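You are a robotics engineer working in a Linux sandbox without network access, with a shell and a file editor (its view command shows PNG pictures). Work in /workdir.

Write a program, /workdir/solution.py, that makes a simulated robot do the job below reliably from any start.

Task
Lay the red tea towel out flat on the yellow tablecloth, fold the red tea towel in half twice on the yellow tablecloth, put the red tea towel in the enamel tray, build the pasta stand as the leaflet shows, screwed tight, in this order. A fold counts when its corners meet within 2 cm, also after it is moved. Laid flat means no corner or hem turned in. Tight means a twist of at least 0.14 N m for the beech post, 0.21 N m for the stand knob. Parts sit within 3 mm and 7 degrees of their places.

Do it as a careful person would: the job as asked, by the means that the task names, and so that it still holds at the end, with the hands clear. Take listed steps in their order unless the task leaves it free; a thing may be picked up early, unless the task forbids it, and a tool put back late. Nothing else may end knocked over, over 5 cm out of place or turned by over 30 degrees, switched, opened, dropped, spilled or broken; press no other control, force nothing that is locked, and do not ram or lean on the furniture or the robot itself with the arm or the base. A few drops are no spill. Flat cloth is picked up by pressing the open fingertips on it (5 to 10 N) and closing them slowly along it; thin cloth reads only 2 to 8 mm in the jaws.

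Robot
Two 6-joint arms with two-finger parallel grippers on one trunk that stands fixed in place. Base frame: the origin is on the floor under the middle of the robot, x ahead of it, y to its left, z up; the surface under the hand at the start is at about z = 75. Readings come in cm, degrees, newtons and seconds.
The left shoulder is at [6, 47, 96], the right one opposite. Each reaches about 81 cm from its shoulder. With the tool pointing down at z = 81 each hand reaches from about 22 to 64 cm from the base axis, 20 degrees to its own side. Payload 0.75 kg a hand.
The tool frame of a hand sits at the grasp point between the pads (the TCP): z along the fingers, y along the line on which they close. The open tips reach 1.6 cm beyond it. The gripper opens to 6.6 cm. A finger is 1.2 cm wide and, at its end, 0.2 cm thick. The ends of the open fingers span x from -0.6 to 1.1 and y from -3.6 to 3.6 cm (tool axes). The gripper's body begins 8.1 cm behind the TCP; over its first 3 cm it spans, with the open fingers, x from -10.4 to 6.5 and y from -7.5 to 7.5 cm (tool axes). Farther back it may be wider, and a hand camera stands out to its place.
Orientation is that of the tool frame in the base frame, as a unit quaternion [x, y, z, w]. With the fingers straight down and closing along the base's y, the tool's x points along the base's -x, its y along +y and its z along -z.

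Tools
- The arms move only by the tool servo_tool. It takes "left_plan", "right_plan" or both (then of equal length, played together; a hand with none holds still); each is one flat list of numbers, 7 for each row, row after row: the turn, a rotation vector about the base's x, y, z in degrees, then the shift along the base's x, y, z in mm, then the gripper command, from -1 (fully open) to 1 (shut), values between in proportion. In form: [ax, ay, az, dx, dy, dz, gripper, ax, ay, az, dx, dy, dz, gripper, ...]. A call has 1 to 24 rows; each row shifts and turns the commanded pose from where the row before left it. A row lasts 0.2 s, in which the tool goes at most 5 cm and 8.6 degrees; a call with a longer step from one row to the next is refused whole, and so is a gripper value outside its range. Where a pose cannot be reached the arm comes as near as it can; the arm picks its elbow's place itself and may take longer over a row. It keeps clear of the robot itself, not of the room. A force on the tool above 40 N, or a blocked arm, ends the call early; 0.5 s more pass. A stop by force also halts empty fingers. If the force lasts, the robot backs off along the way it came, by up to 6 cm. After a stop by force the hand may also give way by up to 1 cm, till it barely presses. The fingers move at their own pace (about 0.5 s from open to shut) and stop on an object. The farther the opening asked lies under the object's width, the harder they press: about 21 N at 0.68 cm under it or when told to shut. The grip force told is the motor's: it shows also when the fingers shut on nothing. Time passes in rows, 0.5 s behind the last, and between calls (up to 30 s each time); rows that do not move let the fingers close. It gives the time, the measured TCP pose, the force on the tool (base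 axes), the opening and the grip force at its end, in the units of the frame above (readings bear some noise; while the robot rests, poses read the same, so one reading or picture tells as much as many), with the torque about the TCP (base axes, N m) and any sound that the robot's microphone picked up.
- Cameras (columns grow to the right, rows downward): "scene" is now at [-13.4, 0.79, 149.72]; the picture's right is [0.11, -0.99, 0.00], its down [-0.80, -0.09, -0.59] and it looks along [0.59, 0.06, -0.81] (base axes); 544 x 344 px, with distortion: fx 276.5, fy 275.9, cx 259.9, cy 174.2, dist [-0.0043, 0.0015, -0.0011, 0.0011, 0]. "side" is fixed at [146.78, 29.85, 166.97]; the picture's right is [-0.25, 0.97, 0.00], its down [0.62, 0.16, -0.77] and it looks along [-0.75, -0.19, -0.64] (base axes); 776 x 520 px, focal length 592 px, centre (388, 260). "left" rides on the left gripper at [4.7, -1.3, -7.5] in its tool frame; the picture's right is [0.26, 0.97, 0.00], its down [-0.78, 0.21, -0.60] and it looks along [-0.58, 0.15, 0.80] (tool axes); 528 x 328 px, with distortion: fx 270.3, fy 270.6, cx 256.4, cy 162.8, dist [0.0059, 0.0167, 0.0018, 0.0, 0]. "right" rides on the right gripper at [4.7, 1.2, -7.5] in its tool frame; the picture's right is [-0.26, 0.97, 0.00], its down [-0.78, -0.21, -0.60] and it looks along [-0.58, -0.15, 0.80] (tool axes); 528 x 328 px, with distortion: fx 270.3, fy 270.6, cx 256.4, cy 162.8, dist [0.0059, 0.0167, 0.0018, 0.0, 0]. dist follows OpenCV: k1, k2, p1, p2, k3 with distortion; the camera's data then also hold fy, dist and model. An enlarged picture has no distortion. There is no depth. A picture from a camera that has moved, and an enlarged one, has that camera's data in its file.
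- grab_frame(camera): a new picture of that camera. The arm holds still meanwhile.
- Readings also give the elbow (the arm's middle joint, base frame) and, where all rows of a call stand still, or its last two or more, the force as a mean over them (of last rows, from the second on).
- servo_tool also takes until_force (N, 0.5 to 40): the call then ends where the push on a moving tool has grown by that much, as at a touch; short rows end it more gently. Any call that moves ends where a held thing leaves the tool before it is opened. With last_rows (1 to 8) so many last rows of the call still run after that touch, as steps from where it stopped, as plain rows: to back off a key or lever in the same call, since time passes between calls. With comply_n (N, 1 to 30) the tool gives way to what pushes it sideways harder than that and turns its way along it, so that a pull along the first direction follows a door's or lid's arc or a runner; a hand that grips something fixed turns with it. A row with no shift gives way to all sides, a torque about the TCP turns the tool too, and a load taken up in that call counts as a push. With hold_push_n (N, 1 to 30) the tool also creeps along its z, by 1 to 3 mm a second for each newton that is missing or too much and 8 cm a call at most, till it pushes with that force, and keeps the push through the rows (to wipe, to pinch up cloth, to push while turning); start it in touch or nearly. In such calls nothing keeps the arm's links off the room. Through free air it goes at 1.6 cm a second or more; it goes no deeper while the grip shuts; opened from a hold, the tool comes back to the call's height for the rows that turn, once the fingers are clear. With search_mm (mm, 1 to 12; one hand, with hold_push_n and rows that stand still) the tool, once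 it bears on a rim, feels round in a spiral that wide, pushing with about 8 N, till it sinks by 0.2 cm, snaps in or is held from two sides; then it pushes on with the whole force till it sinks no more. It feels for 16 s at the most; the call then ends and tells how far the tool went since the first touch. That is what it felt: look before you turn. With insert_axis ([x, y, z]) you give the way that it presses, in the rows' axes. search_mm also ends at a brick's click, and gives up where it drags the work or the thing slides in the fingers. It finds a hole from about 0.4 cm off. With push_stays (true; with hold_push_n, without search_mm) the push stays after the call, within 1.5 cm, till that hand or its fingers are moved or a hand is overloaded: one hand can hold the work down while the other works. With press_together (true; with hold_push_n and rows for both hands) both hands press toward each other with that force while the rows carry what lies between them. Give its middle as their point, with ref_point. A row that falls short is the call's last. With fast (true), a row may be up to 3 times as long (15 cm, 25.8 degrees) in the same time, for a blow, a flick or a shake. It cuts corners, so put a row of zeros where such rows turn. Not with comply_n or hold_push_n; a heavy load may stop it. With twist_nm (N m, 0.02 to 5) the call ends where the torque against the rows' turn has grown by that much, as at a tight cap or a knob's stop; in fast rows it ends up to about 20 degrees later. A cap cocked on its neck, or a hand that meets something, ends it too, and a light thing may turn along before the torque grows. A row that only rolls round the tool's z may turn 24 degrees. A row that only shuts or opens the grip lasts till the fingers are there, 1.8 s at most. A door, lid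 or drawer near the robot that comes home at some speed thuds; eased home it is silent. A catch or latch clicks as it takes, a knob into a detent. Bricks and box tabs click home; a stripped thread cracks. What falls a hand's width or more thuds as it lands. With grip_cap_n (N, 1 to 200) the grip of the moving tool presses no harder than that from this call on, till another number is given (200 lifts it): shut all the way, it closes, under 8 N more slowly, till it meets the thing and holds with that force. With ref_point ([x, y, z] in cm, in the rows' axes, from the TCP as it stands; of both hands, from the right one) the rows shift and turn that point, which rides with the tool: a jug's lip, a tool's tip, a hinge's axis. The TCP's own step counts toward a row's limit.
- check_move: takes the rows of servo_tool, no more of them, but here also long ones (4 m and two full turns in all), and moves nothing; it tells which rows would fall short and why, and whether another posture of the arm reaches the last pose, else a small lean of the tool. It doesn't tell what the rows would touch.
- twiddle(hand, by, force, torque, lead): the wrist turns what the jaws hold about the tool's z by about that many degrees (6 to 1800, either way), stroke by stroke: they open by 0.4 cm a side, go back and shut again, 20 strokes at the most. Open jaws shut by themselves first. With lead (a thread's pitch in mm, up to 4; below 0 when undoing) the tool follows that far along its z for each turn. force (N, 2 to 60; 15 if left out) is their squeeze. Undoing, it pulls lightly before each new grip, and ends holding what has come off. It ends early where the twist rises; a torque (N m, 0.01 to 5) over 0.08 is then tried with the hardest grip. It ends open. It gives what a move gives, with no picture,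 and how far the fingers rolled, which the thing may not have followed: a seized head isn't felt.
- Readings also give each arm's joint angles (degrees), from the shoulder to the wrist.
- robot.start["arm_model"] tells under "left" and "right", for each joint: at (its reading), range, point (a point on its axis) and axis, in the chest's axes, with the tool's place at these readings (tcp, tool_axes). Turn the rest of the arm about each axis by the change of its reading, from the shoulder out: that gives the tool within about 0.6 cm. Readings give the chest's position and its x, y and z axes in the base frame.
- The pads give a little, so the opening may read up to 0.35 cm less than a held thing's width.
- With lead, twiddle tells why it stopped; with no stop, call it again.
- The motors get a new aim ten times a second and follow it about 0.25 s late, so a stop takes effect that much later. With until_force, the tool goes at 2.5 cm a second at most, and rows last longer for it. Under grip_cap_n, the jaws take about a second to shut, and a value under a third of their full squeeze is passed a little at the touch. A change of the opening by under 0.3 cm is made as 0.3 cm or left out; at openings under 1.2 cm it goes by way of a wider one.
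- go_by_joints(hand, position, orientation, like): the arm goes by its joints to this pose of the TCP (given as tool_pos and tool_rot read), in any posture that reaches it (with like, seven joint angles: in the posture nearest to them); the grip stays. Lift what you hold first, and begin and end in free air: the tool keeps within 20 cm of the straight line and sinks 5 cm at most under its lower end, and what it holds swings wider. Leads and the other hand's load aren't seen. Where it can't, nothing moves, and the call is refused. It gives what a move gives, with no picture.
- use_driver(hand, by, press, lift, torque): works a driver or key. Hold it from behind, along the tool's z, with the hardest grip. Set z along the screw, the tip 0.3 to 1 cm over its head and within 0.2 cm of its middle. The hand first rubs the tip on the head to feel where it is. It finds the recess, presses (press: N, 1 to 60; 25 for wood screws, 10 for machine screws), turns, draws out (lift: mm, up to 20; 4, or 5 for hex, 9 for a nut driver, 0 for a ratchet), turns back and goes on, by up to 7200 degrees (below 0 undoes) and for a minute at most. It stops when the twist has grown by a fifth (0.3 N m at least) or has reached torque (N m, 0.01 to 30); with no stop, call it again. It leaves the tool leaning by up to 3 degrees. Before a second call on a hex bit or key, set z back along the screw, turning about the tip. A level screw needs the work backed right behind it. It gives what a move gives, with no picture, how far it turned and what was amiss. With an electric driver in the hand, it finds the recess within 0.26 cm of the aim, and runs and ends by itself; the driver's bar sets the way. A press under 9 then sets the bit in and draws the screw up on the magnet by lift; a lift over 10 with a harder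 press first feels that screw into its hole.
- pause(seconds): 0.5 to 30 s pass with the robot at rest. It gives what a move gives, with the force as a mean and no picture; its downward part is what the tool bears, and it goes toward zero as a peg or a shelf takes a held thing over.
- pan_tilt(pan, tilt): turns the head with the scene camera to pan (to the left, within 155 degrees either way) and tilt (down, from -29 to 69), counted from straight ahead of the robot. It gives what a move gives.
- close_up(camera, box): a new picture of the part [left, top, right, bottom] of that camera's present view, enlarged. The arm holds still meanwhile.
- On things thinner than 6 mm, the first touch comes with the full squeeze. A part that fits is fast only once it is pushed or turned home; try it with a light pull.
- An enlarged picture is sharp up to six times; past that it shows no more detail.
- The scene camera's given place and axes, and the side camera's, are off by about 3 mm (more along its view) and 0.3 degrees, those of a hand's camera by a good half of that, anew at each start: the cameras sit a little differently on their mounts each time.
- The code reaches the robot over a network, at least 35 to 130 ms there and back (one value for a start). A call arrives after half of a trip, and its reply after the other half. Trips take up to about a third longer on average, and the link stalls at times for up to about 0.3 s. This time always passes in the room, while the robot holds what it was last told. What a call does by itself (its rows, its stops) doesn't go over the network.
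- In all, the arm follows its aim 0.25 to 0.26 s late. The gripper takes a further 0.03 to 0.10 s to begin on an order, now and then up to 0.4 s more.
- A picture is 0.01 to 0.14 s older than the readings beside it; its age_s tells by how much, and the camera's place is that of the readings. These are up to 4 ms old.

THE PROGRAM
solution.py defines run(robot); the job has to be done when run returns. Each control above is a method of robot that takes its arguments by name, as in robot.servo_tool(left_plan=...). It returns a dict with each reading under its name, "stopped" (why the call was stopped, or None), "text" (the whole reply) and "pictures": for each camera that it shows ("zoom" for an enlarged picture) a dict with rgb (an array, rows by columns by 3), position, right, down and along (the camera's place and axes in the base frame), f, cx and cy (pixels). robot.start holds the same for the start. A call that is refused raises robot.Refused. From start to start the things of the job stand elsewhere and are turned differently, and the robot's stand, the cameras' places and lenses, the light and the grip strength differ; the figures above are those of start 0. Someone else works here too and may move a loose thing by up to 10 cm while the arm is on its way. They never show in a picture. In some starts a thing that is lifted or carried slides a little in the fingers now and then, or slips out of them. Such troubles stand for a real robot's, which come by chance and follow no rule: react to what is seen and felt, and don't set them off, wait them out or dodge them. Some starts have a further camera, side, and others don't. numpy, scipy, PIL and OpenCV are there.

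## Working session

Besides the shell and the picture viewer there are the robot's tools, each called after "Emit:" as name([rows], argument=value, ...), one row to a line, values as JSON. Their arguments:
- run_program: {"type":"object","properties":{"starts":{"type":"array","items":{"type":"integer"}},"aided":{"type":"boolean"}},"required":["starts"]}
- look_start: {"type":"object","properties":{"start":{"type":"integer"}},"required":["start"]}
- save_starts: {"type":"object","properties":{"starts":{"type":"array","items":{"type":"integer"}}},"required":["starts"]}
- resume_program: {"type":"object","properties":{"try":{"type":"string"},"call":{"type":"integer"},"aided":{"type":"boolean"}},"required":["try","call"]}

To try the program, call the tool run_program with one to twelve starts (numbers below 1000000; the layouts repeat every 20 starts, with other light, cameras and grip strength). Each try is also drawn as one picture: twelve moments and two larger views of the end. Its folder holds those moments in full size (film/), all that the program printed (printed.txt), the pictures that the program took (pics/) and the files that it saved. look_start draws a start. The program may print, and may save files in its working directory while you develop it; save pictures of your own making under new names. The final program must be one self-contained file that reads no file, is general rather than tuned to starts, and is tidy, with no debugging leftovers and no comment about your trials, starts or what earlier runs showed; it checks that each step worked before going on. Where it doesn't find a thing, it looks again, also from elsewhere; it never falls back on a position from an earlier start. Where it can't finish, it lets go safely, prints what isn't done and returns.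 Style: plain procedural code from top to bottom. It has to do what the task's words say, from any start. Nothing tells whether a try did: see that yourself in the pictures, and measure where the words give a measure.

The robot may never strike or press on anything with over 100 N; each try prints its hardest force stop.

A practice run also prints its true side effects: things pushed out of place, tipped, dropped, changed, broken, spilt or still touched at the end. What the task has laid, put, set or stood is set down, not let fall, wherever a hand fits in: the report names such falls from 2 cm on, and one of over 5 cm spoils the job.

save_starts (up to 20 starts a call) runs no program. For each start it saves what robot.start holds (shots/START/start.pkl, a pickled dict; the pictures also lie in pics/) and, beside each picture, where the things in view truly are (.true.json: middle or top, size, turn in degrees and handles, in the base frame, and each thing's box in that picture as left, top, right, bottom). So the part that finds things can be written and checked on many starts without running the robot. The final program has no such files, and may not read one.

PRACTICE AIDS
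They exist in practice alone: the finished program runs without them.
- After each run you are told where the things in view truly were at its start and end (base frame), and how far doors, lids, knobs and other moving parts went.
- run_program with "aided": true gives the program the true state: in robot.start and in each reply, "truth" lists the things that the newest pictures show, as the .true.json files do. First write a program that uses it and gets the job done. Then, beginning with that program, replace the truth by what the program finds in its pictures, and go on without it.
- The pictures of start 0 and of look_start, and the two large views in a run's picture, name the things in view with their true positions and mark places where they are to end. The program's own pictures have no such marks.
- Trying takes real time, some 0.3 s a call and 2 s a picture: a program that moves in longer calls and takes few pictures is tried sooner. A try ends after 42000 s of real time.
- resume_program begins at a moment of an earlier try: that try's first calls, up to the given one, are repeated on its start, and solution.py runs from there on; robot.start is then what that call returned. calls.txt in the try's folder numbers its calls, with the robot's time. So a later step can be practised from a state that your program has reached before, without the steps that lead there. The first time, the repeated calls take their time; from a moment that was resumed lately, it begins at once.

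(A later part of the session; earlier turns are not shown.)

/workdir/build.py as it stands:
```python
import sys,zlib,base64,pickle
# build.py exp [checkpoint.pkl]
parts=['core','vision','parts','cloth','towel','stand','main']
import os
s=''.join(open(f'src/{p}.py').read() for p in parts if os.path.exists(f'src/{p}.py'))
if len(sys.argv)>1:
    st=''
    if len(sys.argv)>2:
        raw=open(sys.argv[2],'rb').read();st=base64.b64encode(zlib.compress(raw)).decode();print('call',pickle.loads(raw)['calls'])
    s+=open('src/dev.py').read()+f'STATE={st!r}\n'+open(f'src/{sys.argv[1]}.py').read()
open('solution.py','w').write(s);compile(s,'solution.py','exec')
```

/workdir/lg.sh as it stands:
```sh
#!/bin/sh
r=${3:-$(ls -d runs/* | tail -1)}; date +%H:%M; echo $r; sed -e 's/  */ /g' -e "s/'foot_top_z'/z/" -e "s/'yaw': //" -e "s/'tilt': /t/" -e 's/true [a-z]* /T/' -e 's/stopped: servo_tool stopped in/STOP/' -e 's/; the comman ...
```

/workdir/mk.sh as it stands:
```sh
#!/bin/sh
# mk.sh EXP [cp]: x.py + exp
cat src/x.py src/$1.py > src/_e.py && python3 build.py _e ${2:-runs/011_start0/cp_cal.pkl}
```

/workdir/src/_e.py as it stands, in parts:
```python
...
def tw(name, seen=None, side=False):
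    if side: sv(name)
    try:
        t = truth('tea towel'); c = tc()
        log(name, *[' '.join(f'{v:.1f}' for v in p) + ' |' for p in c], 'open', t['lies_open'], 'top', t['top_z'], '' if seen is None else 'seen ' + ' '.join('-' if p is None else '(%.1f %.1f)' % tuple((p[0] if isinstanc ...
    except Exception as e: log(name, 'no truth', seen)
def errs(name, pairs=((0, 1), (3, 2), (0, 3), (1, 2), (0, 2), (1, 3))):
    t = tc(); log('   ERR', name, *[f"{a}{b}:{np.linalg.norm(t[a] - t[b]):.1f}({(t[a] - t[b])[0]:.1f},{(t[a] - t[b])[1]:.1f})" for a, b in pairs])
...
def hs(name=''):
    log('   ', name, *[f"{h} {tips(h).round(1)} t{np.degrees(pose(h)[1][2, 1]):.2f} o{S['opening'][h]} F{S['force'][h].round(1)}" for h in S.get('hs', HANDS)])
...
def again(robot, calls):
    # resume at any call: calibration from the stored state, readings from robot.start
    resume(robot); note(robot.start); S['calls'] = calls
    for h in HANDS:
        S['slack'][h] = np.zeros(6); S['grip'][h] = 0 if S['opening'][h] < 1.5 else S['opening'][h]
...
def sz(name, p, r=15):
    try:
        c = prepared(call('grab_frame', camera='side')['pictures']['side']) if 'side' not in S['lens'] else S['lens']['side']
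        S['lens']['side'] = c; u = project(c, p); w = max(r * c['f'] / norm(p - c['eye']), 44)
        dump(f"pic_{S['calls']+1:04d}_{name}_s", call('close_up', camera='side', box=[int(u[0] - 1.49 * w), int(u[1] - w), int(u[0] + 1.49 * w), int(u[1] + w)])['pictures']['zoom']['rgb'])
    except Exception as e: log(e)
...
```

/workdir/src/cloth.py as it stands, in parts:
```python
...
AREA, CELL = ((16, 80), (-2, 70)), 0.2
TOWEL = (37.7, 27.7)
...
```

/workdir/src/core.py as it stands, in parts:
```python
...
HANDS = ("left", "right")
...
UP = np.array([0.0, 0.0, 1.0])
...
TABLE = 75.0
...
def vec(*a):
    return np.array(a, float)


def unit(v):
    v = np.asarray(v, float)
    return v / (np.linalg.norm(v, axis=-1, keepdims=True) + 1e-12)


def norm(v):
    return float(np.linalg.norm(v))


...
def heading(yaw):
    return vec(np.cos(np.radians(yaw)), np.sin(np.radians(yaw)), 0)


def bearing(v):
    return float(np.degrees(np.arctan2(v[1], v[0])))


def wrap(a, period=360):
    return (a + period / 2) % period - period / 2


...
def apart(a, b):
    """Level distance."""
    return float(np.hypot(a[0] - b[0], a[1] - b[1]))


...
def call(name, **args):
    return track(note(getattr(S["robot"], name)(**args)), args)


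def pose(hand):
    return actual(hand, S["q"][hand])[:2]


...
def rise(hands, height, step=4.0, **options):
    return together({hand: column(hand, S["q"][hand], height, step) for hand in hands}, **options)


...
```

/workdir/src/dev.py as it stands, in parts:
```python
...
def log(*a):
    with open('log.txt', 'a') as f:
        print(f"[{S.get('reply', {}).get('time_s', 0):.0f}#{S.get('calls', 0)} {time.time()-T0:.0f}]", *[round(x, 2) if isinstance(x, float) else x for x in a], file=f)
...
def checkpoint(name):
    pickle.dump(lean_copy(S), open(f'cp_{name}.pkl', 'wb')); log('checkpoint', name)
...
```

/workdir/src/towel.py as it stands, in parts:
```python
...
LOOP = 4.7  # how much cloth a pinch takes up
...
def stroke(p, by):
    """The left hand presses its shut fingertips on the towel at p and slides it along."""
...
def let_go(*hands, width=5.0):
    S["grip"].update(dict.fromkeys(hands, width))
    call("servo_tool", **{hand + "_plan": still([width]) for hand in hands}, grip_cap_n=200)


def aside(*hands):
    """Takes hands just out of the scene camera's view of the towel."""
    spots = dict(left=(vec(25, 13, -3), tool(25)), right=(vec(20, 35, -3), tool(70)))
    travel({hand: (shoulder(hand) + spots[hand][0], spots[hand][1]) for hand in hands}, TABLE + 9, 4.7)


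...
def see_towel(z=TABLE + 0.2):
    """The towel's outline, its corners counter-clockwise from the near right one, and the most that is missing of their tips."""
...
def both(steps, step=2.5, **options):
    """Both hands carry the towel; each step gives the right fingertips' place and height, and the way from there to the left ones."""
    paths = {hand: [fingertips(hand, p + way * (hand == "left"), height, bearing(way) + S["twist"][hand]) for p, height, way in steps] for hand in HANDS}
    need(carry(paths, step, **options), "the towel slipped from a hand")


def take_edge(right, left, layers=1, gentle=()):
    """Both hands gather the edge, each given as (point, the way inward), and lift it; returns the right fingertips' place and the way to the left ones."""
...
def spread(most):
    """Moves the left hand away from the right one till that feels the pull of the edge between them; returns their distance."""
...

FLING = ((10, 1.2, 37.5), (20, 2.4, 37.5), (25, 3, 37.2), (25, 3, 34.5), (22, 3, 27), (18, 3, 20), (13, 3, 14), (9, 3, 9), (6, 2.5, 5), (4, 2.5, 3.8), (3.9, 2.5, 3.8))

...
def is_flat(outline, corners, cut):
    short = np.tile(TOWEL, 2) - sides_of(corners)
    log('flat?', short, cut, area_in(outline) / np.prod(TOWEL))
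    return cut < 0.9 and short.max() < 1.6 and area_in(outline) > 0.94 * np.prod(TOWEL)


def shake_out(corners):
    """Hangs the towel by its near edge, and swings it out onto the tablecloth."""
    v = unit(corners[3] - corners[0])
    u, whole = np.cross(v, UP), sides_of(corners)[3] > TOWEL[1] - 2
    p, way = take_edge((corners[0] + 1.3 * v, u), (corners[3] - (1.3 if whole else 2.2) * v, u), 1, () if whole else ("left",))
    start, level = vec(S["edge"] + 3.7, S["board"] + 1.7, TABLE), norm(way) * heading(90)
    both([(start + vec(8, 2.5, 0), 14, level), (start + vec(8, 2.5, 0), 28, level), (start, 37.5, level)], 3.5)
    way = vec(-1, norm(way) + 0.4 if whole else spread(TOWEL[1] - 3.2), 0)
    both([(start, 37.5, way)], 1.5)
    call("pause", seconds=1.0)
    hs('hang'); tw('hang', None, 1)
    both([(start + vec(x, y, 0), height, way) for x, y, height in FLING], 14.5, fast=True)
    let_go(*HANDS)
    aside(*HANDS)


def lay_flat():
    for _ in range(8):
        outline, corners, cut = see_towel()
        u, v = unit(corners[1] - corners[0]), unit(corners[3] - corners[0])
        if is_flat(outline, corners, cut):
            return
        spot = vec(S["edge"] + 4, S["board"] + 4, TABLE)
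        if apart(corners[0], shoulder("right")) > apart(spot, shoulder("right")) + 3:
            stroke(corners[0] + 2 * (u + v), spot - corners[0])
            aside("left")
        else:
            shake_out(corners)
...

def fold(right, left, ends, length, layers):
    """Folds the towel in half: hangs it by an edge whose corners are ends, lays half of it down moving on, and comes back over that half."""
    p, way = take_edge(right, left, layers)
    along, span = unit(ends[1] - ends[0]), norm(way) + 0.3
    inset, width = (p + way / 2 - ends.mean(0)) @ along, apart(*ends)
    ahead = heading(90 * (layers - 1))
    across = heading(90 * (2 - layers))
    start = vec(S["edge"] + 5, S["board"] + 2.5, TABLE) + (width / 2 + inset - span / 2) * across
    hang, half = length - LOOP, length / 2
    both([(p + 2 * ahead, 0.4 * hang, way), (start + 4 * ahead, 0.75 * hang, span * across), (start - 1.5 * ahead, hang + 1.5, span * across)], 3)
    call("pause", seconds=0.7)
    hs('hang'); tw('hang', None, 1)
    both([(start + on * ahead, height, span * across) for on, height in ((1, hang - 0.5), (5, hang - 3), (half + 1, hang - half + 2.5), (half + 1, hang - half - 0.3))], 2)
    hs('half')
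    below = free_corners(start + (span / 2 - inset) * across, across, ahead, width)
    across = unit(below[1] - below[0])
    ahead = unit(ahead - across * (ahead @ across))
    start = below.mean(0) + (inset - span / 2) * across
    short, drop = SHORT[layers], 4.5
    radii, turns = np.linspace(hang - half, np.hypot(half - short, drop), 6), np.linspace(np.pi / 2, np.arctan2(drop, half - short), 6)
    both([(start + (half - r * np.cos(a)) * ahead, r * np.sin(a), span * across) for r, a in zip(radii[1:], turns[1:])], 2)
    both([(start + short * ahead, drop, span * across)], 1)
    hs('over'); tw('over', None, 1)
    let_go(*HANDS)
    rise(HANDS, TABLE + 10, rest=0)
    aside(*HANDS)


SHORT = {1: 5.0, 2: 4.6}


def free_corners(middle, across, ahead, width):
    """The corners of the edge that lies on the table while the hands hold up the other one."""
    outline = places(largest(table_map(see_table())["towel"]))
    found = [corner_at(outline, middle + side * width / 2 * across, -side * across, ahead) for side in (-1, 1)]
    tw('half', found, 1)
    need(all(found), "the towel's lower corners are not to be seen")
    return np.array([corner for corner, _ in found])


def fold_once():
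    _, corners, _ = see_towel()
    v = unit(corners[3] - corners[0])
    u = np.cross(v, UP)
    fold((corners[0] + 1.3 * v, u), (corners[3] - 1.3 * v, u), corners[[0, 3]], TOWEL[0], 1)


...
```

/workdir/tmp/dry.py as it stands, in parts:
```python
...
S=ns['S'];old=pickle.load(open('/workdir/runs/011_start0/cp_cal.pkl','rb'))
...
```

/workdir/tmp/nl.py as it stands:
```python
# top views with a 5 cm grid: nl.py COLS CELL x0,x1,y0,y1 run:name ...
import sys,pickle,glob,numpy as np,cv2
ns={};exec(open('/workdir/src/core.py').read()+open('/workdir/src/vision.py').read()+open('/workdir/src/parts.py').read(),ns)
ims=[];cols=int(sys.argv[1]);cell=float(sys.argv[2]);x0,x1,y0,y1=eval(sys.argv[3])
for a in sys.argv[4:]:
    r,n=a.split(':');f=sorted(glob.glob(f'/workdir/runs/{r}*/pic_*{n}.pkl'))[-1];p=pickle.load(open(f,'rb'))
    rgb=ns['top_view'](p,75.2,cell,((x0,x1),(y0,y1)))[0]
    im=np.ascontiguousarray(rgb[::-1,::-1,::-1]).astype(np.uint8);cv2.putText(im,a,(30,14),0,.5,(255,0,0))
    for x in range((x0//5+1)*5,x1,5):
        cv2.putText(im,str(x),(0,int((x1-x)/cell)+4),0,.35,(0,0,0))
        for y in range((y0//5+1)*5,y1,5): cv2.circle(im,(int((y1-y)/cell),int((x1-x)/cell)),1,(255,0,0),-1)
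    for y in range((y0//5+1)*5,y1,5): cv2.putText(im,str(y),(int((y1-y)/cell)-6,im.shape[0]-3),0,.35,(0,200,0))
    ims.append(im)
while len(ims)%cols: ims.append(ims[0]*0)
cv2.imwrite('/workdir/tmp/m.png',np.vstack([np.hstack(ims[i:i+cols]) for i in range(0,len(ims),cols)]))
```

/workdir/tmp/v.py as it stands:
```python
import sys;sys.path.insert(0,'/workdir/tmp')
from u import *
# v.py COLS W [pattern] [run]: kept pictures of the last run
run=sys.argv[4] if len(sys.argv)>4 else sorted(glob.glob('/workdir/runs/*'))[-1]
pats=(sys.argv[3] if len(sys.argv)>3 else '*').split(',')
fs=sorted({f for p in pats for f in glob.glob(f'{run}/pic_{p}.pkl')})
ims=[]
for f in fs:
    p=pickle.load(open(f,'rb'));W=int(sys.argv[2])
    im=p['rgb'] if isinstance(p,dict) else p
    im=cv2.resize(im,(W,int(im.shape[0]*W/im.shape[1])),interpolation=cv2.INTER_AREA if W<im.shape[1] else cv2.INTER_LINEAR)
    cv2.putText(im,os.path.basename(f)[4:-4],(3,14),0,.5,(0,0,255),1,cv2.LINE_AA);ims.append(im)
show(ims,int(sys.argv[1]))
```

```bash
cd /workdir && python3 tmp/nl.py 3 0.09 17,66,8,52 054:40_scene 054:55_scene 054:75_scene && cp tmp/m.png tmp/m1.png && python3 tmp/v.py 4 480 '*_s.pkl' 
```

```text
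Traceback (most recent call last):
  File "/workdir/tmp/v.py", line 13, in <module>
    show(ims,int(sys.argv[1]))
    ~~~~^^^^^^^^^^^^^^^^^^^^^^
  File "/workdir/tmp/u.py", line 30, in show
    H=max(i.shape[0] for i in ims);W=max(i.shape[1] for i in ims)
ValueError: max() iterable argument is empty
```

View /workdir/tmp/m1.png

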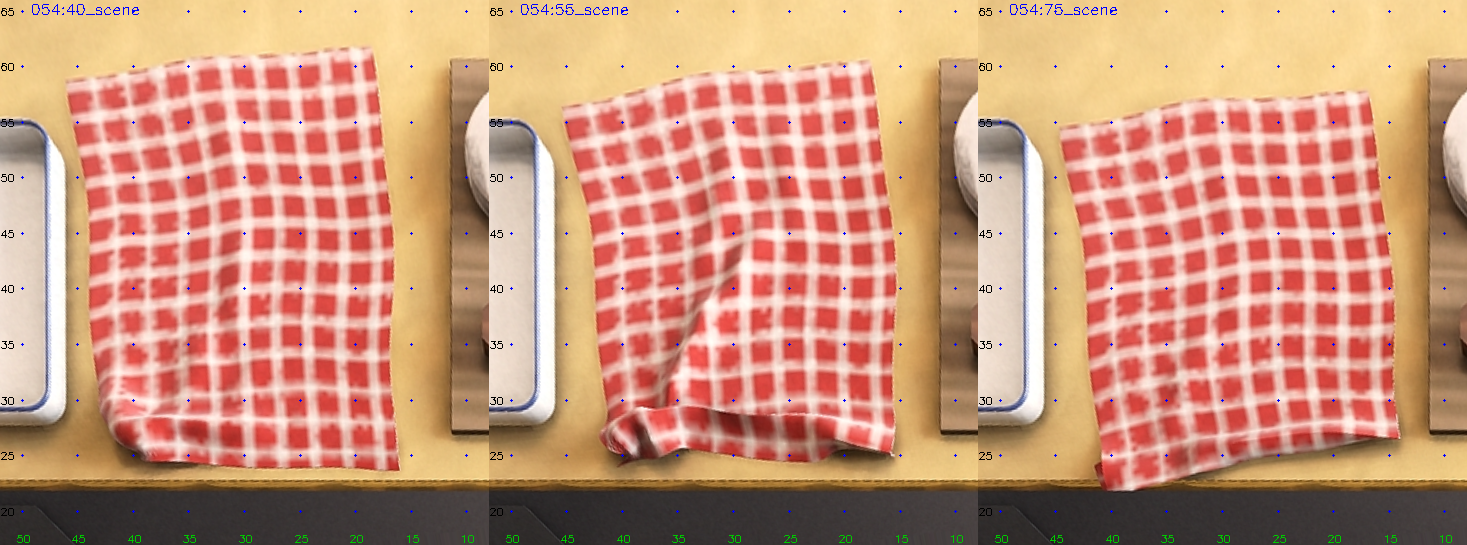

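View /workdir/tmp/m.png

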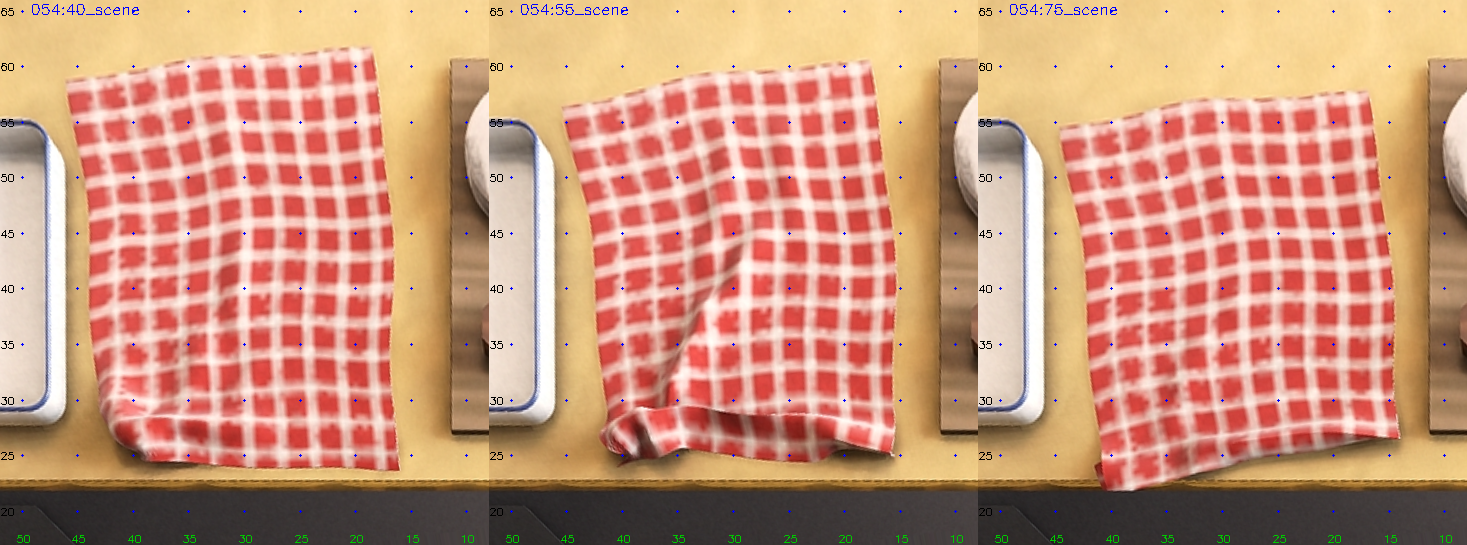

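```bash
cd /workdir && grep -n -A16 "^def slide" tmp/towel_old.py; cat tmp/v.py; python3 tmp/v.py 4 480 '*_s' 2>&1 | tail -1
```

```text
import sys;sys.path.insert(0,'/workdir/tmp')
from u import *
# v.py COLS W [pattern] [run]: kept pictures of the last run
run=sys.argv[4] if len(sys.argv)>4 else sorted(glob.glob('/workdir/runs/*'))[-1]
pats=(sys.argv[3] if len(sys.argv)>3 else '*').split(',')
fs=sorted({f for p in pats for f in glob.glob(f'{run}/pic_{p}.pkl')})
ims=[]
for f in fs:
    p=pickle.load(open(f,'rb'));W=int(sys.argv[2])
    im=p['rgb'] if isinstance(p,dict) else p
    im=cv2.resize(im,(W,int(im.shape[0]*W/im.shape[1])),interpolation=cv2.INTER_AREA if W<im.shape[1] else cv2.INTER_LINEAR)
    cv2.putText(im,os.path.basename(f)[4:-4],(3,14),0,.5,(0,0,255),1,cv2.LINE_AA);ims.append(im)
show(ims,int(sys.argv[1]))
```

View /workdir/tmp/m.png

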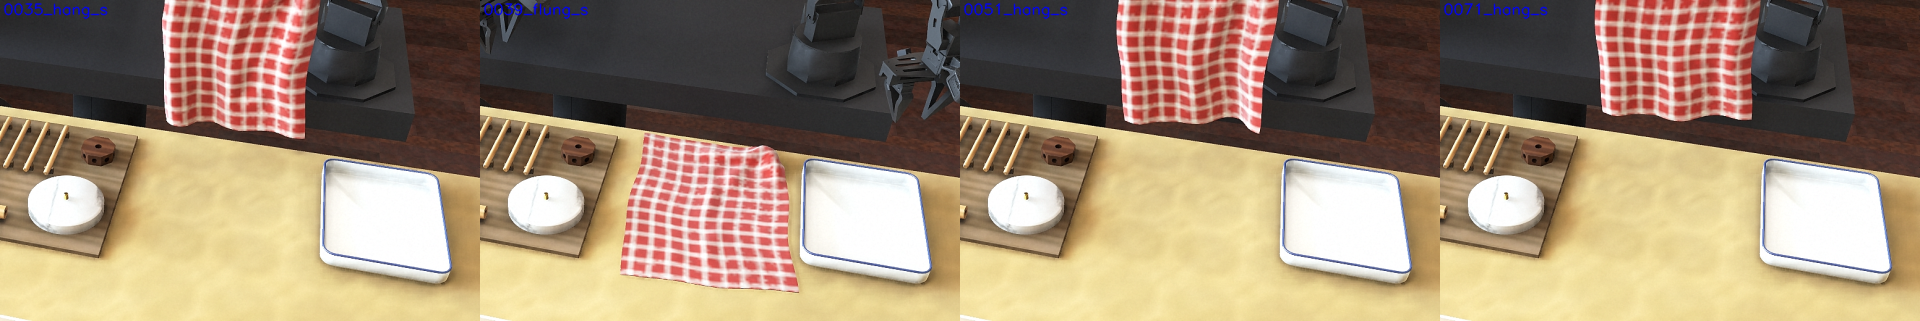

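```bash
cd /workdir && python3 - <<'EOF'
s=open('src/towel.py').read()
s=s.replace('''FLING = ((10, 1.2, 37.5), (20, 2.4, 37.5), (25, 3, 37.2), (25, 3, 34.5), (22, 3, 27), (18, 3, 20), (13, 3, 14), (9, 3, 9), (6, 2.5, 5), (4, 2.5, 3.8), (3.9, 2.5, 3.8))''',
'''FLING = ((10, 0.8, 37.5), (20, 1.6, 37.5), (25, 2, 37.2), (25, 2, 34.5), (22, 2, 27), (18, 2, 20), (13, 2, 14), (9, 2, 9), (5, 1.5, 5.5), (1.5, 1.5, 4), (-2, 1.5, 3.8))''')
s=s.replace('''    let_go(*HANDS)
    aside(*HANDS)


def lay_flat''','''    let_go(*HANDS)
    aside(*HANDS)
    draw_up()


def draw_up():
    """Draws the towel by its far edge till its near edge has come up over the table's edge, which turns out hems and corners."""
    _, corners, _ = see_towel()
    u = np.cross(unit(corners[2] - corners[1]), UP)
    short = S["edge"] + 2.5 + TOWEL[0] * u[0] - corners[1:3, 0].min()
    stroke(corners[1:3].mean(0) - 1.5 * u, vec(np.clip(short, 2, 12), 0, 0))
    aside("left")


def lay_flat''')
open('src/towel.py','w').write(s)
EOF
cat > src/e23.py <<'EOF'

def run(robot):
    again(robot, 28); S['twist'] = {hand: wrap(bearing(pose(hand)[1][:, 1]) - 90 - 90) for hand in HANDS}
    start = vec(S["edge"] + 3.7, S["board"] + 1.7, TABLE)
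    way = vec(-1, spread(TOWEL[1] - 3.2), 0)
    both([(start, 37.5, way)], 1.5)
    call("pause", seconds=1.0)
    both([(start + vec(x, y, 0), height, way) for x, y, height in FLING], 14.5, fast=True)
    hs('down')
    let_go(*HANDS)
    aside(*HANDS)
    sz('over', vec(24, 38, 75), 14)
    draw_up()
    is_flat(*see_towel()); checkpoint('flat'); sz('flat', vec(26, 38, 75), 14)
EOF
./mk.sh e23 runs/052_start0/cp_room.pkl;  python3 - <<'EOF'
import re
print(open('/workdir/tmp/dry.py').read())
EOF
```

```text
call 10
# dry run of solution.py against a kinematic stand-in (reach check only)
import sys,pickle,numpy as np,os
os.chdir('/tmp');ns={};exec(compile(open('/workdir/solution.py').read(),'s','exec'),ns)
st=pickle.load(open('/workdir/shots/0/start.pkl','rb'))
class R: start=st
ns['setup'](R);ns['mount_cameras'](st)
S=ns['S'];old=pickle.load(open('/workdir/runs/011_start0/cp_cal.pkl','rb'))
for k in ('errors','mount','parts'): S[k]=old[k]
VERB=1
def follow_(ways,openings=None,rest=1,free=True,**o):
    S['grip'].update(openings or {})
    for h,w in ways.items():
        w=np.array([S['q'][h],*w]);S['q'][h]=w[-1];S['aim'][h]=ns['forward'](h,w[-1])[1]
        if len(w)>4 and VERB:print(sys._getframe(2).f_code.co_name,h,len(w),'maxstep',abs(np.diff(w,axis=0)).max().round(0),'lo',w.min(0).round(0),'hi',w.max(0).round(0),ns['tips'](h).round(1))
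    return dict(stopped=None)
ns['follow']=follow_
for k in ('log','hs','sz','sv','tp','checkpoint','text','text2','bias'): ns[k]=lambda *a,**k:None
ns['look']=lambda *a,**k:dict(S['lens']['scene'])
for k in ('spot','see_held','gauge','spot_stand','seated'): ns[k]=lambda *a,**k:True
ns['fit_stand']=lambda *a,**k:(ns['foot'](),ns['stand_yaw'](),1)
def see_rods_():
    c=-np.ones(8);c[S['filled']]=1
    if 'right' not in S['held']: c[:]=np.where(c>0,1,0.01)
    return c,np.zeros(8)
ns['see_rods']=see_rods_
ns['building_site']=lambda:np.array([43,20.5,75.])
ns['call']=lambda *a,**k:dict(stopped=None)
def roll_(hand,by,*a,**k):
    S['q'][hand]=S['q'][hand]-np.r_[np.zeros(5),by];assert abs(S['q'][hand][5])<175,S['q'];print('roll',round(by),S['q'][hand][5].round());return by,'twist_nm' in k
ns['roll']=roll_
def wind_(hand,j): S['q'][hand]=np.r_[S['q'][hand][:5],j]
ns['wind_to']=wind_
def grip_(hand,o,**k):
    who=sys._getframe(1)
    if who.f_code.co_name=='regrip' and o==0: S['opening'][hand]=ns['WIDTH'][who.f_locals['name']]-.15
    else: S['opening'][hand]=ns['WIDTH'][ns['kind_of'](S['held'][hand][0])]-.15 if hand in S['held'] and o==0 else max(o,3)
    return S['opening'][hand]
ns['grip']=grip_
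globals().update(ns)
```

Emit:
resume_program(try="053_start0", call=28, aided=true)

```text
start 0: the program ran to its end; ended at 80 s after 20 calls; force stops 0; side effects: towel tray was pushed out of place; picture: runs/055_start0/film.png
truly, at the start (base frame, cm): red tea towel middle [46.5, 27.4, 76.0], its own corners [[29.7, 34.5, 75.1], [28.4, 21.3, 75.1], [63.8, 21.8, 75.1], [61.5, 36.3, 75.1]], 51% lying open; yellow tablecloth top [58.6, 16.1, 75.0], turned -90.0 degrees; towel tray top [39.6, 48.6, 75.4], turned -75.0 degrees; marble foot middle [50.1, 3.1, 77.6], turned -90.0 degrees; walnut hub middle [34.6, 5.1, 77.0], turned -90.0 degrees; brass washer middle [49.1, -12.9, 76.9], turned -90.0 degrees; drying rod middle [36.1, -2.4, 77.1], turned -90.0 degrees; drying rod middle [36.1, -6.2, 77.1], turned -90.0 degrees; drying rod middle [36.1, -10.0, 77.1], turned -90.0 degrees; drying rod middle [36.1, -13.8, 77.1], turned -90.0 degrees; drying rod middle [36.1, -17.6, 77.1], turned -90.0 degrees; drying rod middle [36.1, -21.4, 77.1], turned -90.0 degrees; drying rod middle [36.1, -25.2, 77.1], turned -90.0 degrees; drying rod middle [36.1, -29.0, 77.1], turned -90.0 degrees; beech post middle [55.6, -17.8, 77.7], turned 0.0 degrees; stand knob middle [49.1, -20.9, 77.4], turned -90.0 degrees
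truly, at the end (base frame, cm): red tea towel middle [44.9, 29.3, 75.1], its own corners [[24.5, 42.0, 75.6], [26.8, 14.6, 75.2], [64.7, 17.0, 75.1], [62.1, 44.6, 75.1]], 100% lying open; yellow tablecloth top [58.6, 16.1, 75.0], turned -90.0 degrees; towel tray top [39.7, 55.2, 75.4], turned -90.0 degrees; marble foot middle [50.1, 3.1, 77.6], turned -90.0 degrees; walnut hub middle [34.6, 5.1, 77.0], turned -90.0 degrees; brass washer middle [49.1, -12.9, 76.9], turned -90.0 degrees; drying rod middle [36.1, -2.4, 77.1], turned -90.0 degrees; drying rod middle [36.1, -6.2, 77.1], turned -90.0 degrees; drying rod middle [36.1, -10.0, 77.1], turned -90.0 degrees; drying rod middle [36.1, -13.8, 77.1], turned -90.0 degrees; drying rod middle [36.1, -17.6, 77.1], turned -90.0 degrees; drying rod middle [36.1, -21.4, 77.1], turned -90.0 degrees; drying rod middle [36.1, -25.2, 77.1], turned -90.0 degrees; drying rod middle [36.1, -29.0, 77.1], turned -90.0 degrees; beech post middle [55.6, -17.8, 77.7], turned 0.0 degrees; stand knob middle [49.1, -20.9, 77.4], turned -90.0 degrees
```

```bash
cd /workdir && ./lg.sh spread 220 | tail -70; r=$(ls -d runs/* | tail -1); ls $r; python3 tmp/v.py 2 600 '*_s'; cp tmp/m.png tmp/m1.png; n=$(basename $r | cut -c1-3); python3 tmp/nl.py 3 0.09 17,66,8,52 $(ls $r | grep _scene | sed -e "s/pic_0*/$n:/" -e 's/.pkl//')
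```

```text
14:03
runs/055_start0
58#35 down left [23.1 36.2 79.3] t-0.92 o0.4 F[5. -4.6 -3.] right [23.6 14. 79.5] t-5.70 o0.25 F[-4. -8.4 1.]
64#40 seen 21.8 14.8 71.3 | 56.0 17.6 75.1 | 52.9 45.0 75.1 | 21.7 41.6 68.7 | open 0.92 top 75.5 seen (22.2 15.4) (55.6 17.8) (52.6 45.0) (22.0 42.0)
71#43 bear left [53.3 31.1 75.2] t0.06 o0.0 F[-6.4 2.2 5.2] right [26.3 -12.5 92.] t-0.72 o5.0 F[3.3 6. -0.7]
74#44 stroked left [63. 30.8 75.3] t-0.08 o0.0 F[-13. 2.6 6.9] right [26.3 -12.5 92.] t-0.72 o5.0 F[3.3 5.2 0.1]
79#47 seen 27.2 14.8 75.2 | 65.1 17.2 75.1 | 62.5 44.9 75.1 | 24.9 42.2 75.6 | open 1.0 top 75.6 seen (27.6 15.0) (64.8 17.2) (62.0 44.8) (25.4 42.4)
79#47 flat? [0.25 -0.23 0.55 0.45] 0.25 0.96
79#47 checkpoint flat
calls.txt
cp_flat.pkl
film
film.png
log.txt
moves.pkl
pic_0039_over_s.pkl
pic_0040_scene.pkl
pic_0047_scene.pkl
pic_0048_flat_s.pkl
pics
printed.txt
solution.py
```

View /workdir/tmp/m.png

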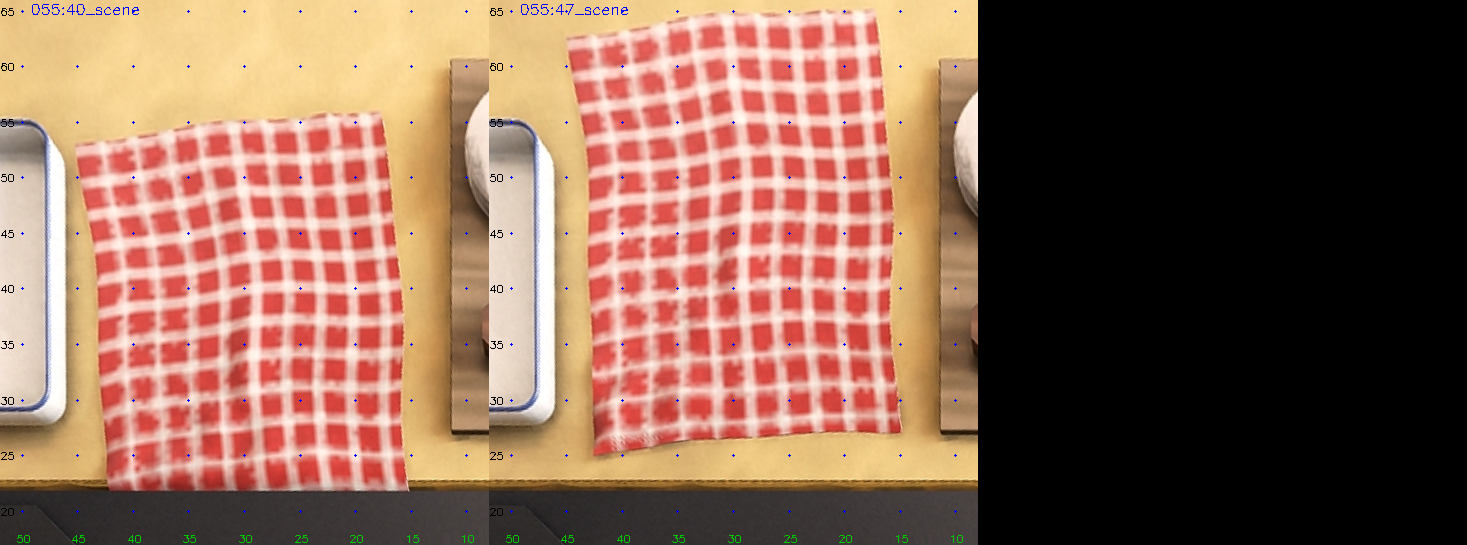

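```bash
cd /workdir
cat > src/e24.py <<'EOF'

def run(robot):
    again(robot, 47)
    fold_once(); see_towel(); errs('fold1', ((0, 1), (3, 2))); checkpoint('fold1'); sz('fold1', vec(36, 28, 75), 18)
EOF
./mk.sh e24 runs/055_start0/cp_flat.pkl; cat > tmp/tv.sh <<'EOF'
#!/bin/sh
# tv.sh COLS CELL AREA: top views of all scene pictures of the last run -> tmp/m.png; side pictures -> tmp/m1.png
cd /workdir; r=$(ls -d runs/* | tail -1); n=$(basename $r | cut -c1-3)
python3 tmp/v.py ${4:-3} ${5:-500} '*_s' 2>/dev/null && cp tmp/m.png tmp/m1.png
python3 tmp/nl.py ${1:-3} ${2:-0.09} ${3:-17,66,8,52} $(ls $r | grep _scene | sed -e "s/pic_0*/$n:/" -e 's/.pkl//')
EOF
chmod +x tmp/tv.sh
```

```text
call 47
```

Emit:
resume_program(try="055_start0", call=47, aided=true)

```text
start 0: the program ran to its end; ended at 115 s after 22 calls; force stops 0; side effects: towel tray was pushed out of place; picture: runs/056_start0/film.png
truly, at the start (base frame, cm): red tea towel middle [46.5, 27.4, 76.0], its own corners [[29.7, 34.5, 75.1], [28.4, 21.3, 75.1], [63.8, 21.8, 75.1], [61.5, 36.3, 75.1]], 51% lying open; yellow tablecloth top [58.6, 16.1, 75.0], turned -90.0 degrees; towel tray top [39.6, 48.6, 75.4], turned -75.0 degrees; marble foot middle [50.1, 3.1, 77.6], turned -90.0 degrees; walnut hub middle [34.6, 5.1, 77.0], turned -90.0 degrees; brass washer middle [49.1, -12.9, 76.9], turned -90.0 degrees; drying rod middle [36.1, -2.4, 77.1], turned -90.0 degrees; drying rod middle [36.1, -6.2, 77.1], turned -90.0 degrees; drying rod middle [36.1, -10.0, 77.1], turned -90.0 degrees; drying rod middle [36.1, -13.8, 77.1], turned -90.0 degrees; drying rod middle [36.1, -17.6, 77.1], turned -90.0 degrees; drying rod middle [36.1, -21.4, 77.1], turned -90.0 degrees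; drying rod middle [36.1, -25.2, 77.1], turned -90.0 degrees; drying rod middle [36.1, -29.0, 77.1], turned -90.0 degrees; beech post middle [55.6, -17.8, 77.7], turned 0.0 degrees; stand knob middle [49.1, -20.9, 77.4], turned -90.0 degrees
truly, at the end (base frame, cm): red tea towel middle [34.9, 25.6, 75.5], its own corners [[27.1, 37.7, 75.3], [28.2, 13.4, 75.3], [25.8, 11.7, 75.1], [26.1, 39.5, 75.1]], 52% lying open; yellow tablecloth top [58.6, 16.1, 75.0], turned -90.0 degrees; towel tray top [39.7, 55.2, 75.4], turned -90.0 degrees; marble foot middle [50.1, 3.1, 77.6], turned -90.0 degrees; walnut hub middle [34.6, 5.1, 77.0], turned -90.0 degrees; brass washer middle [49.1, -12.9, 76.9], turned -90.0 degrees; drying rod middle [36.1, -2.4, 77.1], turned -90.0 degrees; drying rod middle [36.1, -6.2, 77.1], turned -90.0 degrees; drying rod middle [36.1, -10.0, 77.1], turned -90.0 degrees; drying rod middle [36.1, -13.8, 77.1], turned -90.0 degrees; drying rod middle [36.1, -17.6, 77.1], turned -90.0 degrees; drying rod middle [36.1, -21.4, 77.1], turned -90.0 degrees; drying rod middle [36.1, -25.2, 77.1], turned -90.0 degrees; drying rod middle [36.1, -29.0, 77.1], turned -90.0 degrees; beech post middle [55.6, -17.8, 77.7], turned 0.0 degrees; stand knob middle [49.1, -20.9, 77.4], turned -90.0 degrees
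```

```bash
cd /workdir && ./lg.sh spread 220 | tail -70; tmp/tv.sh
```

```text
14:07
runs/056_start0
79#48 seen 27.2 14.8 75.2 | 65.1 17.2 75.1 | 62.5 44.9 75.1 | 24.9 42.2 75.6 | open 1.0 top 75.6 seen (27.6 15.0) (64.8 17.2) (62.0 44.8) (25.4 42.4)
87#51 bear left [27.6 41. 75.] t-0.98 o6.19 F[0.4 0.4 6.4] right [30.1 16.6 75.5] t-1.25 o6.3 F[-1.3 -3. 4.8]
88#52 bear left [27.5 41. 75.] t-0.64 o6.3 F[-2.2 1.3 13.9] right [30. 16.7 75.5] t-0.98 o6.34 F[-2.7 -7.4 8.3]
89#53 bear left [27.5 41. 75.] t-0.55 o6.3 F[0.1 0.3 10.2] right [30.1 16.8 75.5] t-0.90 o6.3 F[-5.4 -12.3 9.8]
92#54 bear left [29.7 41.1 75.1] t0.43 o0.83 F[-7. -0.4 8.9] right [31.8 17.2 75.6] t-0.04 o0.22 F[-6.1 -5.2 9.3]
92#54 pinched left [29.7 41.1 75.1] t0.43 o0.83 F[-7. -0.4 8.9] right [31.8 17.2 75.6] t-0.04 o0.22 F[-6.1 -5.2 9.3]
98#57 hang left [26.4 40.1 109.4] t-0.75 o0.25 F[1.1 0.4 -3.3] right [26.5 17.1 109.4] t-12.84 o0.22 F[-0.1 -1. -4.5]
98#58 hang 26.5 16.4 109.5 | 27.0 13.7 75.9 | 27.9 40.6 75.6 | 26.4 41.6 111.0 | open 0.12 top 111.0 
103#59 half left [47. 40.3 88.3] t1.24 o0.25 F[0.9 -0.4 2.9] right [47.1 15. 89.2] t-25.32 o0.22 F[-6.8 -10.5 -0.7]
103#61 half 46.8 14.2 89.3 | 26.2 11.9 75.1 | 26.5 39.8 75.1 | 47.0 41.5 89.7 | open 0.65 top 90.4 seen (26.2 11.8) (26.5 40.1)
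108#63 over left [31.6 38.2 79.4] t-0.26 o0.25 F[-3.7 2.1 1.9] right [31.2 13.9 79.4] t-8.11 o0.22 F[-4.3 -12.7 0.5]
108#64 over 31.1 13.3 79.9 | 26.2 11.9 75.1 | 26.5 39.8 75.1 | 31.5 39.5 81.1 | open 0.52 top 81.1 
114#68 seen 28.6 13.7 75.3 | 26.2 11.9 75.1 | 26.5 39.8 75.1 | 27.5 38.0 75.3 | open 0.52 top 78.3 seen (26.2 12.2) (45.0 12.2) (45.0 40.2) (26.4 39.4)
114#68 ERR fold1 01:2.9(2.4,1.7) 32:2.1(1.0,-1.8)
114#68 checkpoint fold1
```

View /workdir/tmp/m.png

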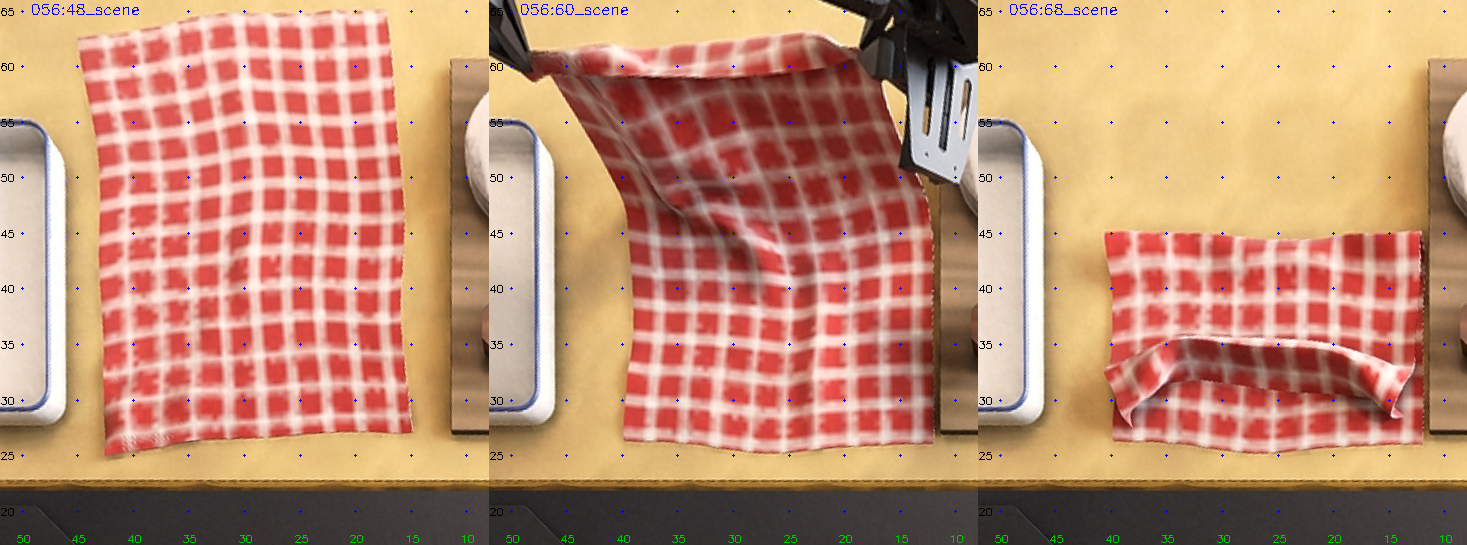

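View /workdir/tmp/m1.png

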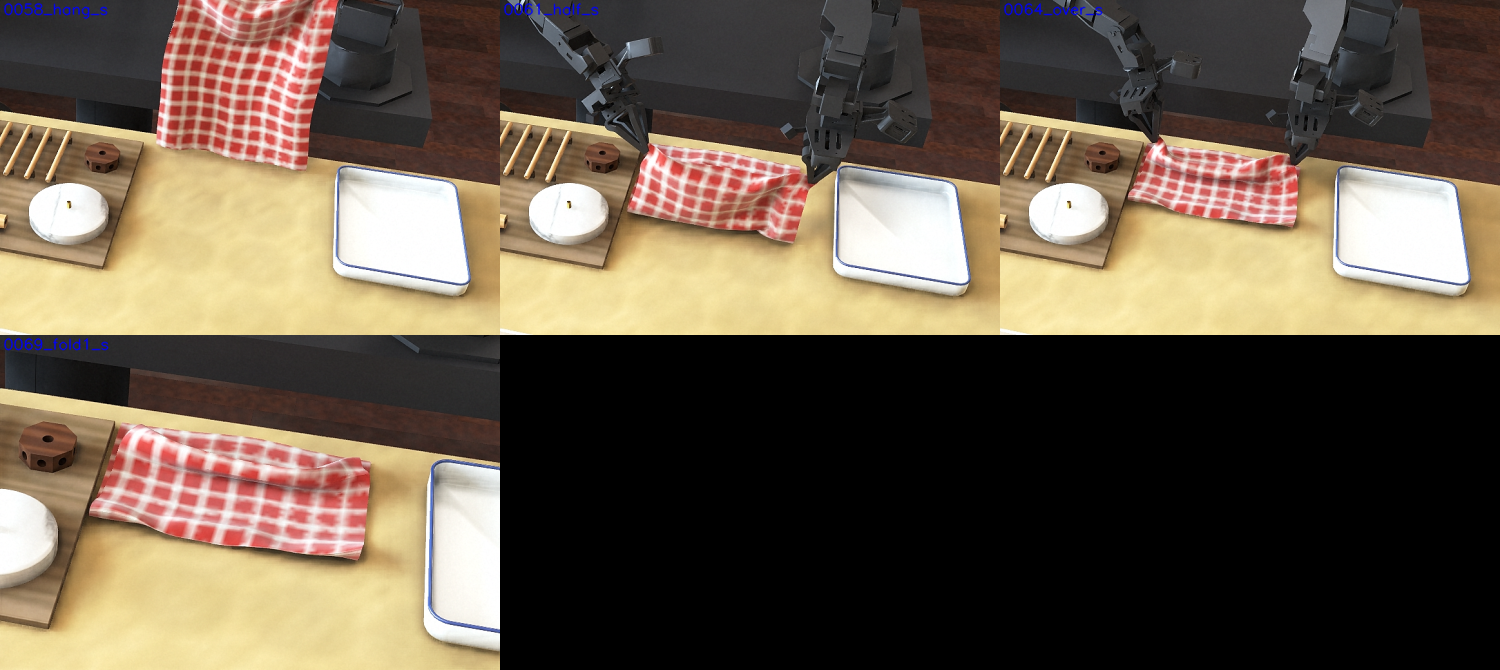

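```bash
cd /workdir && python3 - <<'EOF'
s=open('src/towel.py').read()
old=s[s.index('def fold(right'):s.index('def free_corners')]
new='''def fold(right, left, ends, length, layers):
    """Folds the towel in half: hangs it by an edge whose corners are ends, lays half of it down moving on, and comes back over that half."""
    p, way = take_edge(right, left, layers)
    width = apart(*ends)
    ahead = heading(90 * (layers - 1))
    across = heading(90 * (2 - layers))
    start = vec(S["edge"] + 5, S["board"] + 3.7, TABLE)
    hang, half, span = length - LOOP, length / 2, norm(way) + 0.6
    both([(p + 2 * ahead, 0.4 * hang, way), (start + 4 * ahead, 0.75 * hang, span * across), (start - 1.5 * ahead, hang + 1.5, span * across)], 3)
    span = spread(width) + 0.4
    hs('hang'); tw('hang', None, 0); log('span', span)
    checkpoint('hang')
    lay(start, span, width, length, ahead, across)


def lay(start, span, width, length, ahead, across):
    hang, half = length - LOOP, length / 2
    both([(start + on * ahead, height, span * across) for on, height in ((1, hang - 0.5), (5, hang - 3), (half + 1, hang - half + 2.5), (half + 1, hang - half - 0.3))], 2)
    hs('half')
    below = free_corners(start + span / 2 * across, across, ahead, width)
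    across = unit(below[1] - below[0])
    ahead = unit(ahead - across * (ahead @ across))
    start = below.mean(0) - span / 2 * across
    short, drop = 5.3, 5.5
    radii, turns = np.linspace(hang - half, np.hypot(half - short, drop), 6), np.linspace(np.pi / 2, np.arctan2(drop, half - short), 6)
    both([(start + (half - r * np.cos(a)) * ahead, r * np.sin(a), span * across) for r, a in zip(radii[1:], turns[1:])], 2)
    both([(start + short * ahead, drop, span * across)], 1)
    hs('over'); sz('over', start + span / 2 * across + 6 * ahead, 14); tw('over')
    let_go(*HANDS)
    rise(HANDS, TABLE + 10, rest=0)
    aside(*HANDS)


'''
s=s.replace(old,new)
open('src/towel.py','w').write(s)
EOF
./mk.sh e24 runs/055_start0/cp_flat.pkl
```

```text
call 47
```

Emit:
resume_program(try="055_start0", call=47, aided=true)

```text
start 0: the program ran to its end; ended at 116 s after 23 calls; force stops 0; side effects: towel tray was pushed out of place; picture: runs/057_start0/film.png
truly, at the start (base frame, cm): red tea towel middle [46.5, 27.4, 76.0], its own corners [[29.7, 34.5, 75.1], [28.4, 21.3, 75.1], [63.8, 21.8, 75.1], [61.5, 36.3, 75.1]], 51% lying open; yellow tablecloth top [58.6, 16.1, 75.0], turned -90.0 degrees; towel tray top [39.6, 48.6, 75.4], turned -75.0 degrees; marble foot middle [50.1, 3.1, 77.6], turned -90.0 degrees; walnut hub middle [34.6, 5.1, 77.0], turned -90.0 degrees; brass washer middle [49.1, -12.9, 76.9], turned -90.0 degrees; drying rod middle [36.1, -2.4, 77.1], turned -90.0 degrees; drying rod middle [36.1, -6.2, 77.1], turned -90.0 degrees; drying rod middle [36.1, -10.0, 77.1], turned -90.0 degrees; drying rod middle [36.1, -13.8, 77.1], turned -90.0 degrees; drying rod middle [36.1, -17.6, 77.1], turned -90.0 degrees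; drying rod middle [36.1, -21.4, 77.1], turned -90.0 degrees; drying rod middle [36.1, -25.2, 77.1], turned -90.0 degrees; drying rod middle [36.1, -29.0, 77.1], turned -90.0 degrees; beech post middle [55.6, -17.8, 77.7], turned 0.0 degrees; stand knob middle [49.1, -20.9, 77.4], turned -90.0 degrees
truly, at the end (base frame, cm): red tea towel middle [35.9, 26.7, 75.4], its own corners [[40.6, 39.5, 76.3], [34.6, 12.6, 76.0], [27.5, 13.1, 75.1], [27.3, 40.8, 75.1]], 47% lying open; yellow tablecloth top [58.6, 16.1, 75.0], turned -90.0 degrees; towel tray top [39.7, 55.2, 75.4], turned -90.0 degrees; marble foot middle [50.1, 3.1, 77.6], turned -90.0 degrees; walnut hub middle [34.6, 5.1, 77.0], turned -90.0 degrees; brass washer middle [49.1, -12.9, 76.9], turned -90.0 degrees; drying rod middle [36.1, -2.4, 77.1], turned -90.0 degrees; drying rod middle [36.1, -6.2, 77.1], turned -90.0 degrees; drying rod middle [36.1, -10.0, 77.1], turned -90.0 degrees; drying rod middle [36.1, -13.8, 77.1], turned -90.0 degrees; drying rod middle [36.1, -17.6, 77.1], turned -90.0 degrees; drying rod middle [36.1, -21.4, 77.1], turned -90.0 degrees; drying rod middle [36.1, -25.2, 77.1], turned -90.0 degrees; drying rod middle [36.1, -29.0, 77.1], turned -90.0 degrees; beech post middle [55.6, -17.8, 77.7], turned 0.0 degrees; stand knob middle [49.1, -20.9, 77.4], turned -90.0 degrees
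```

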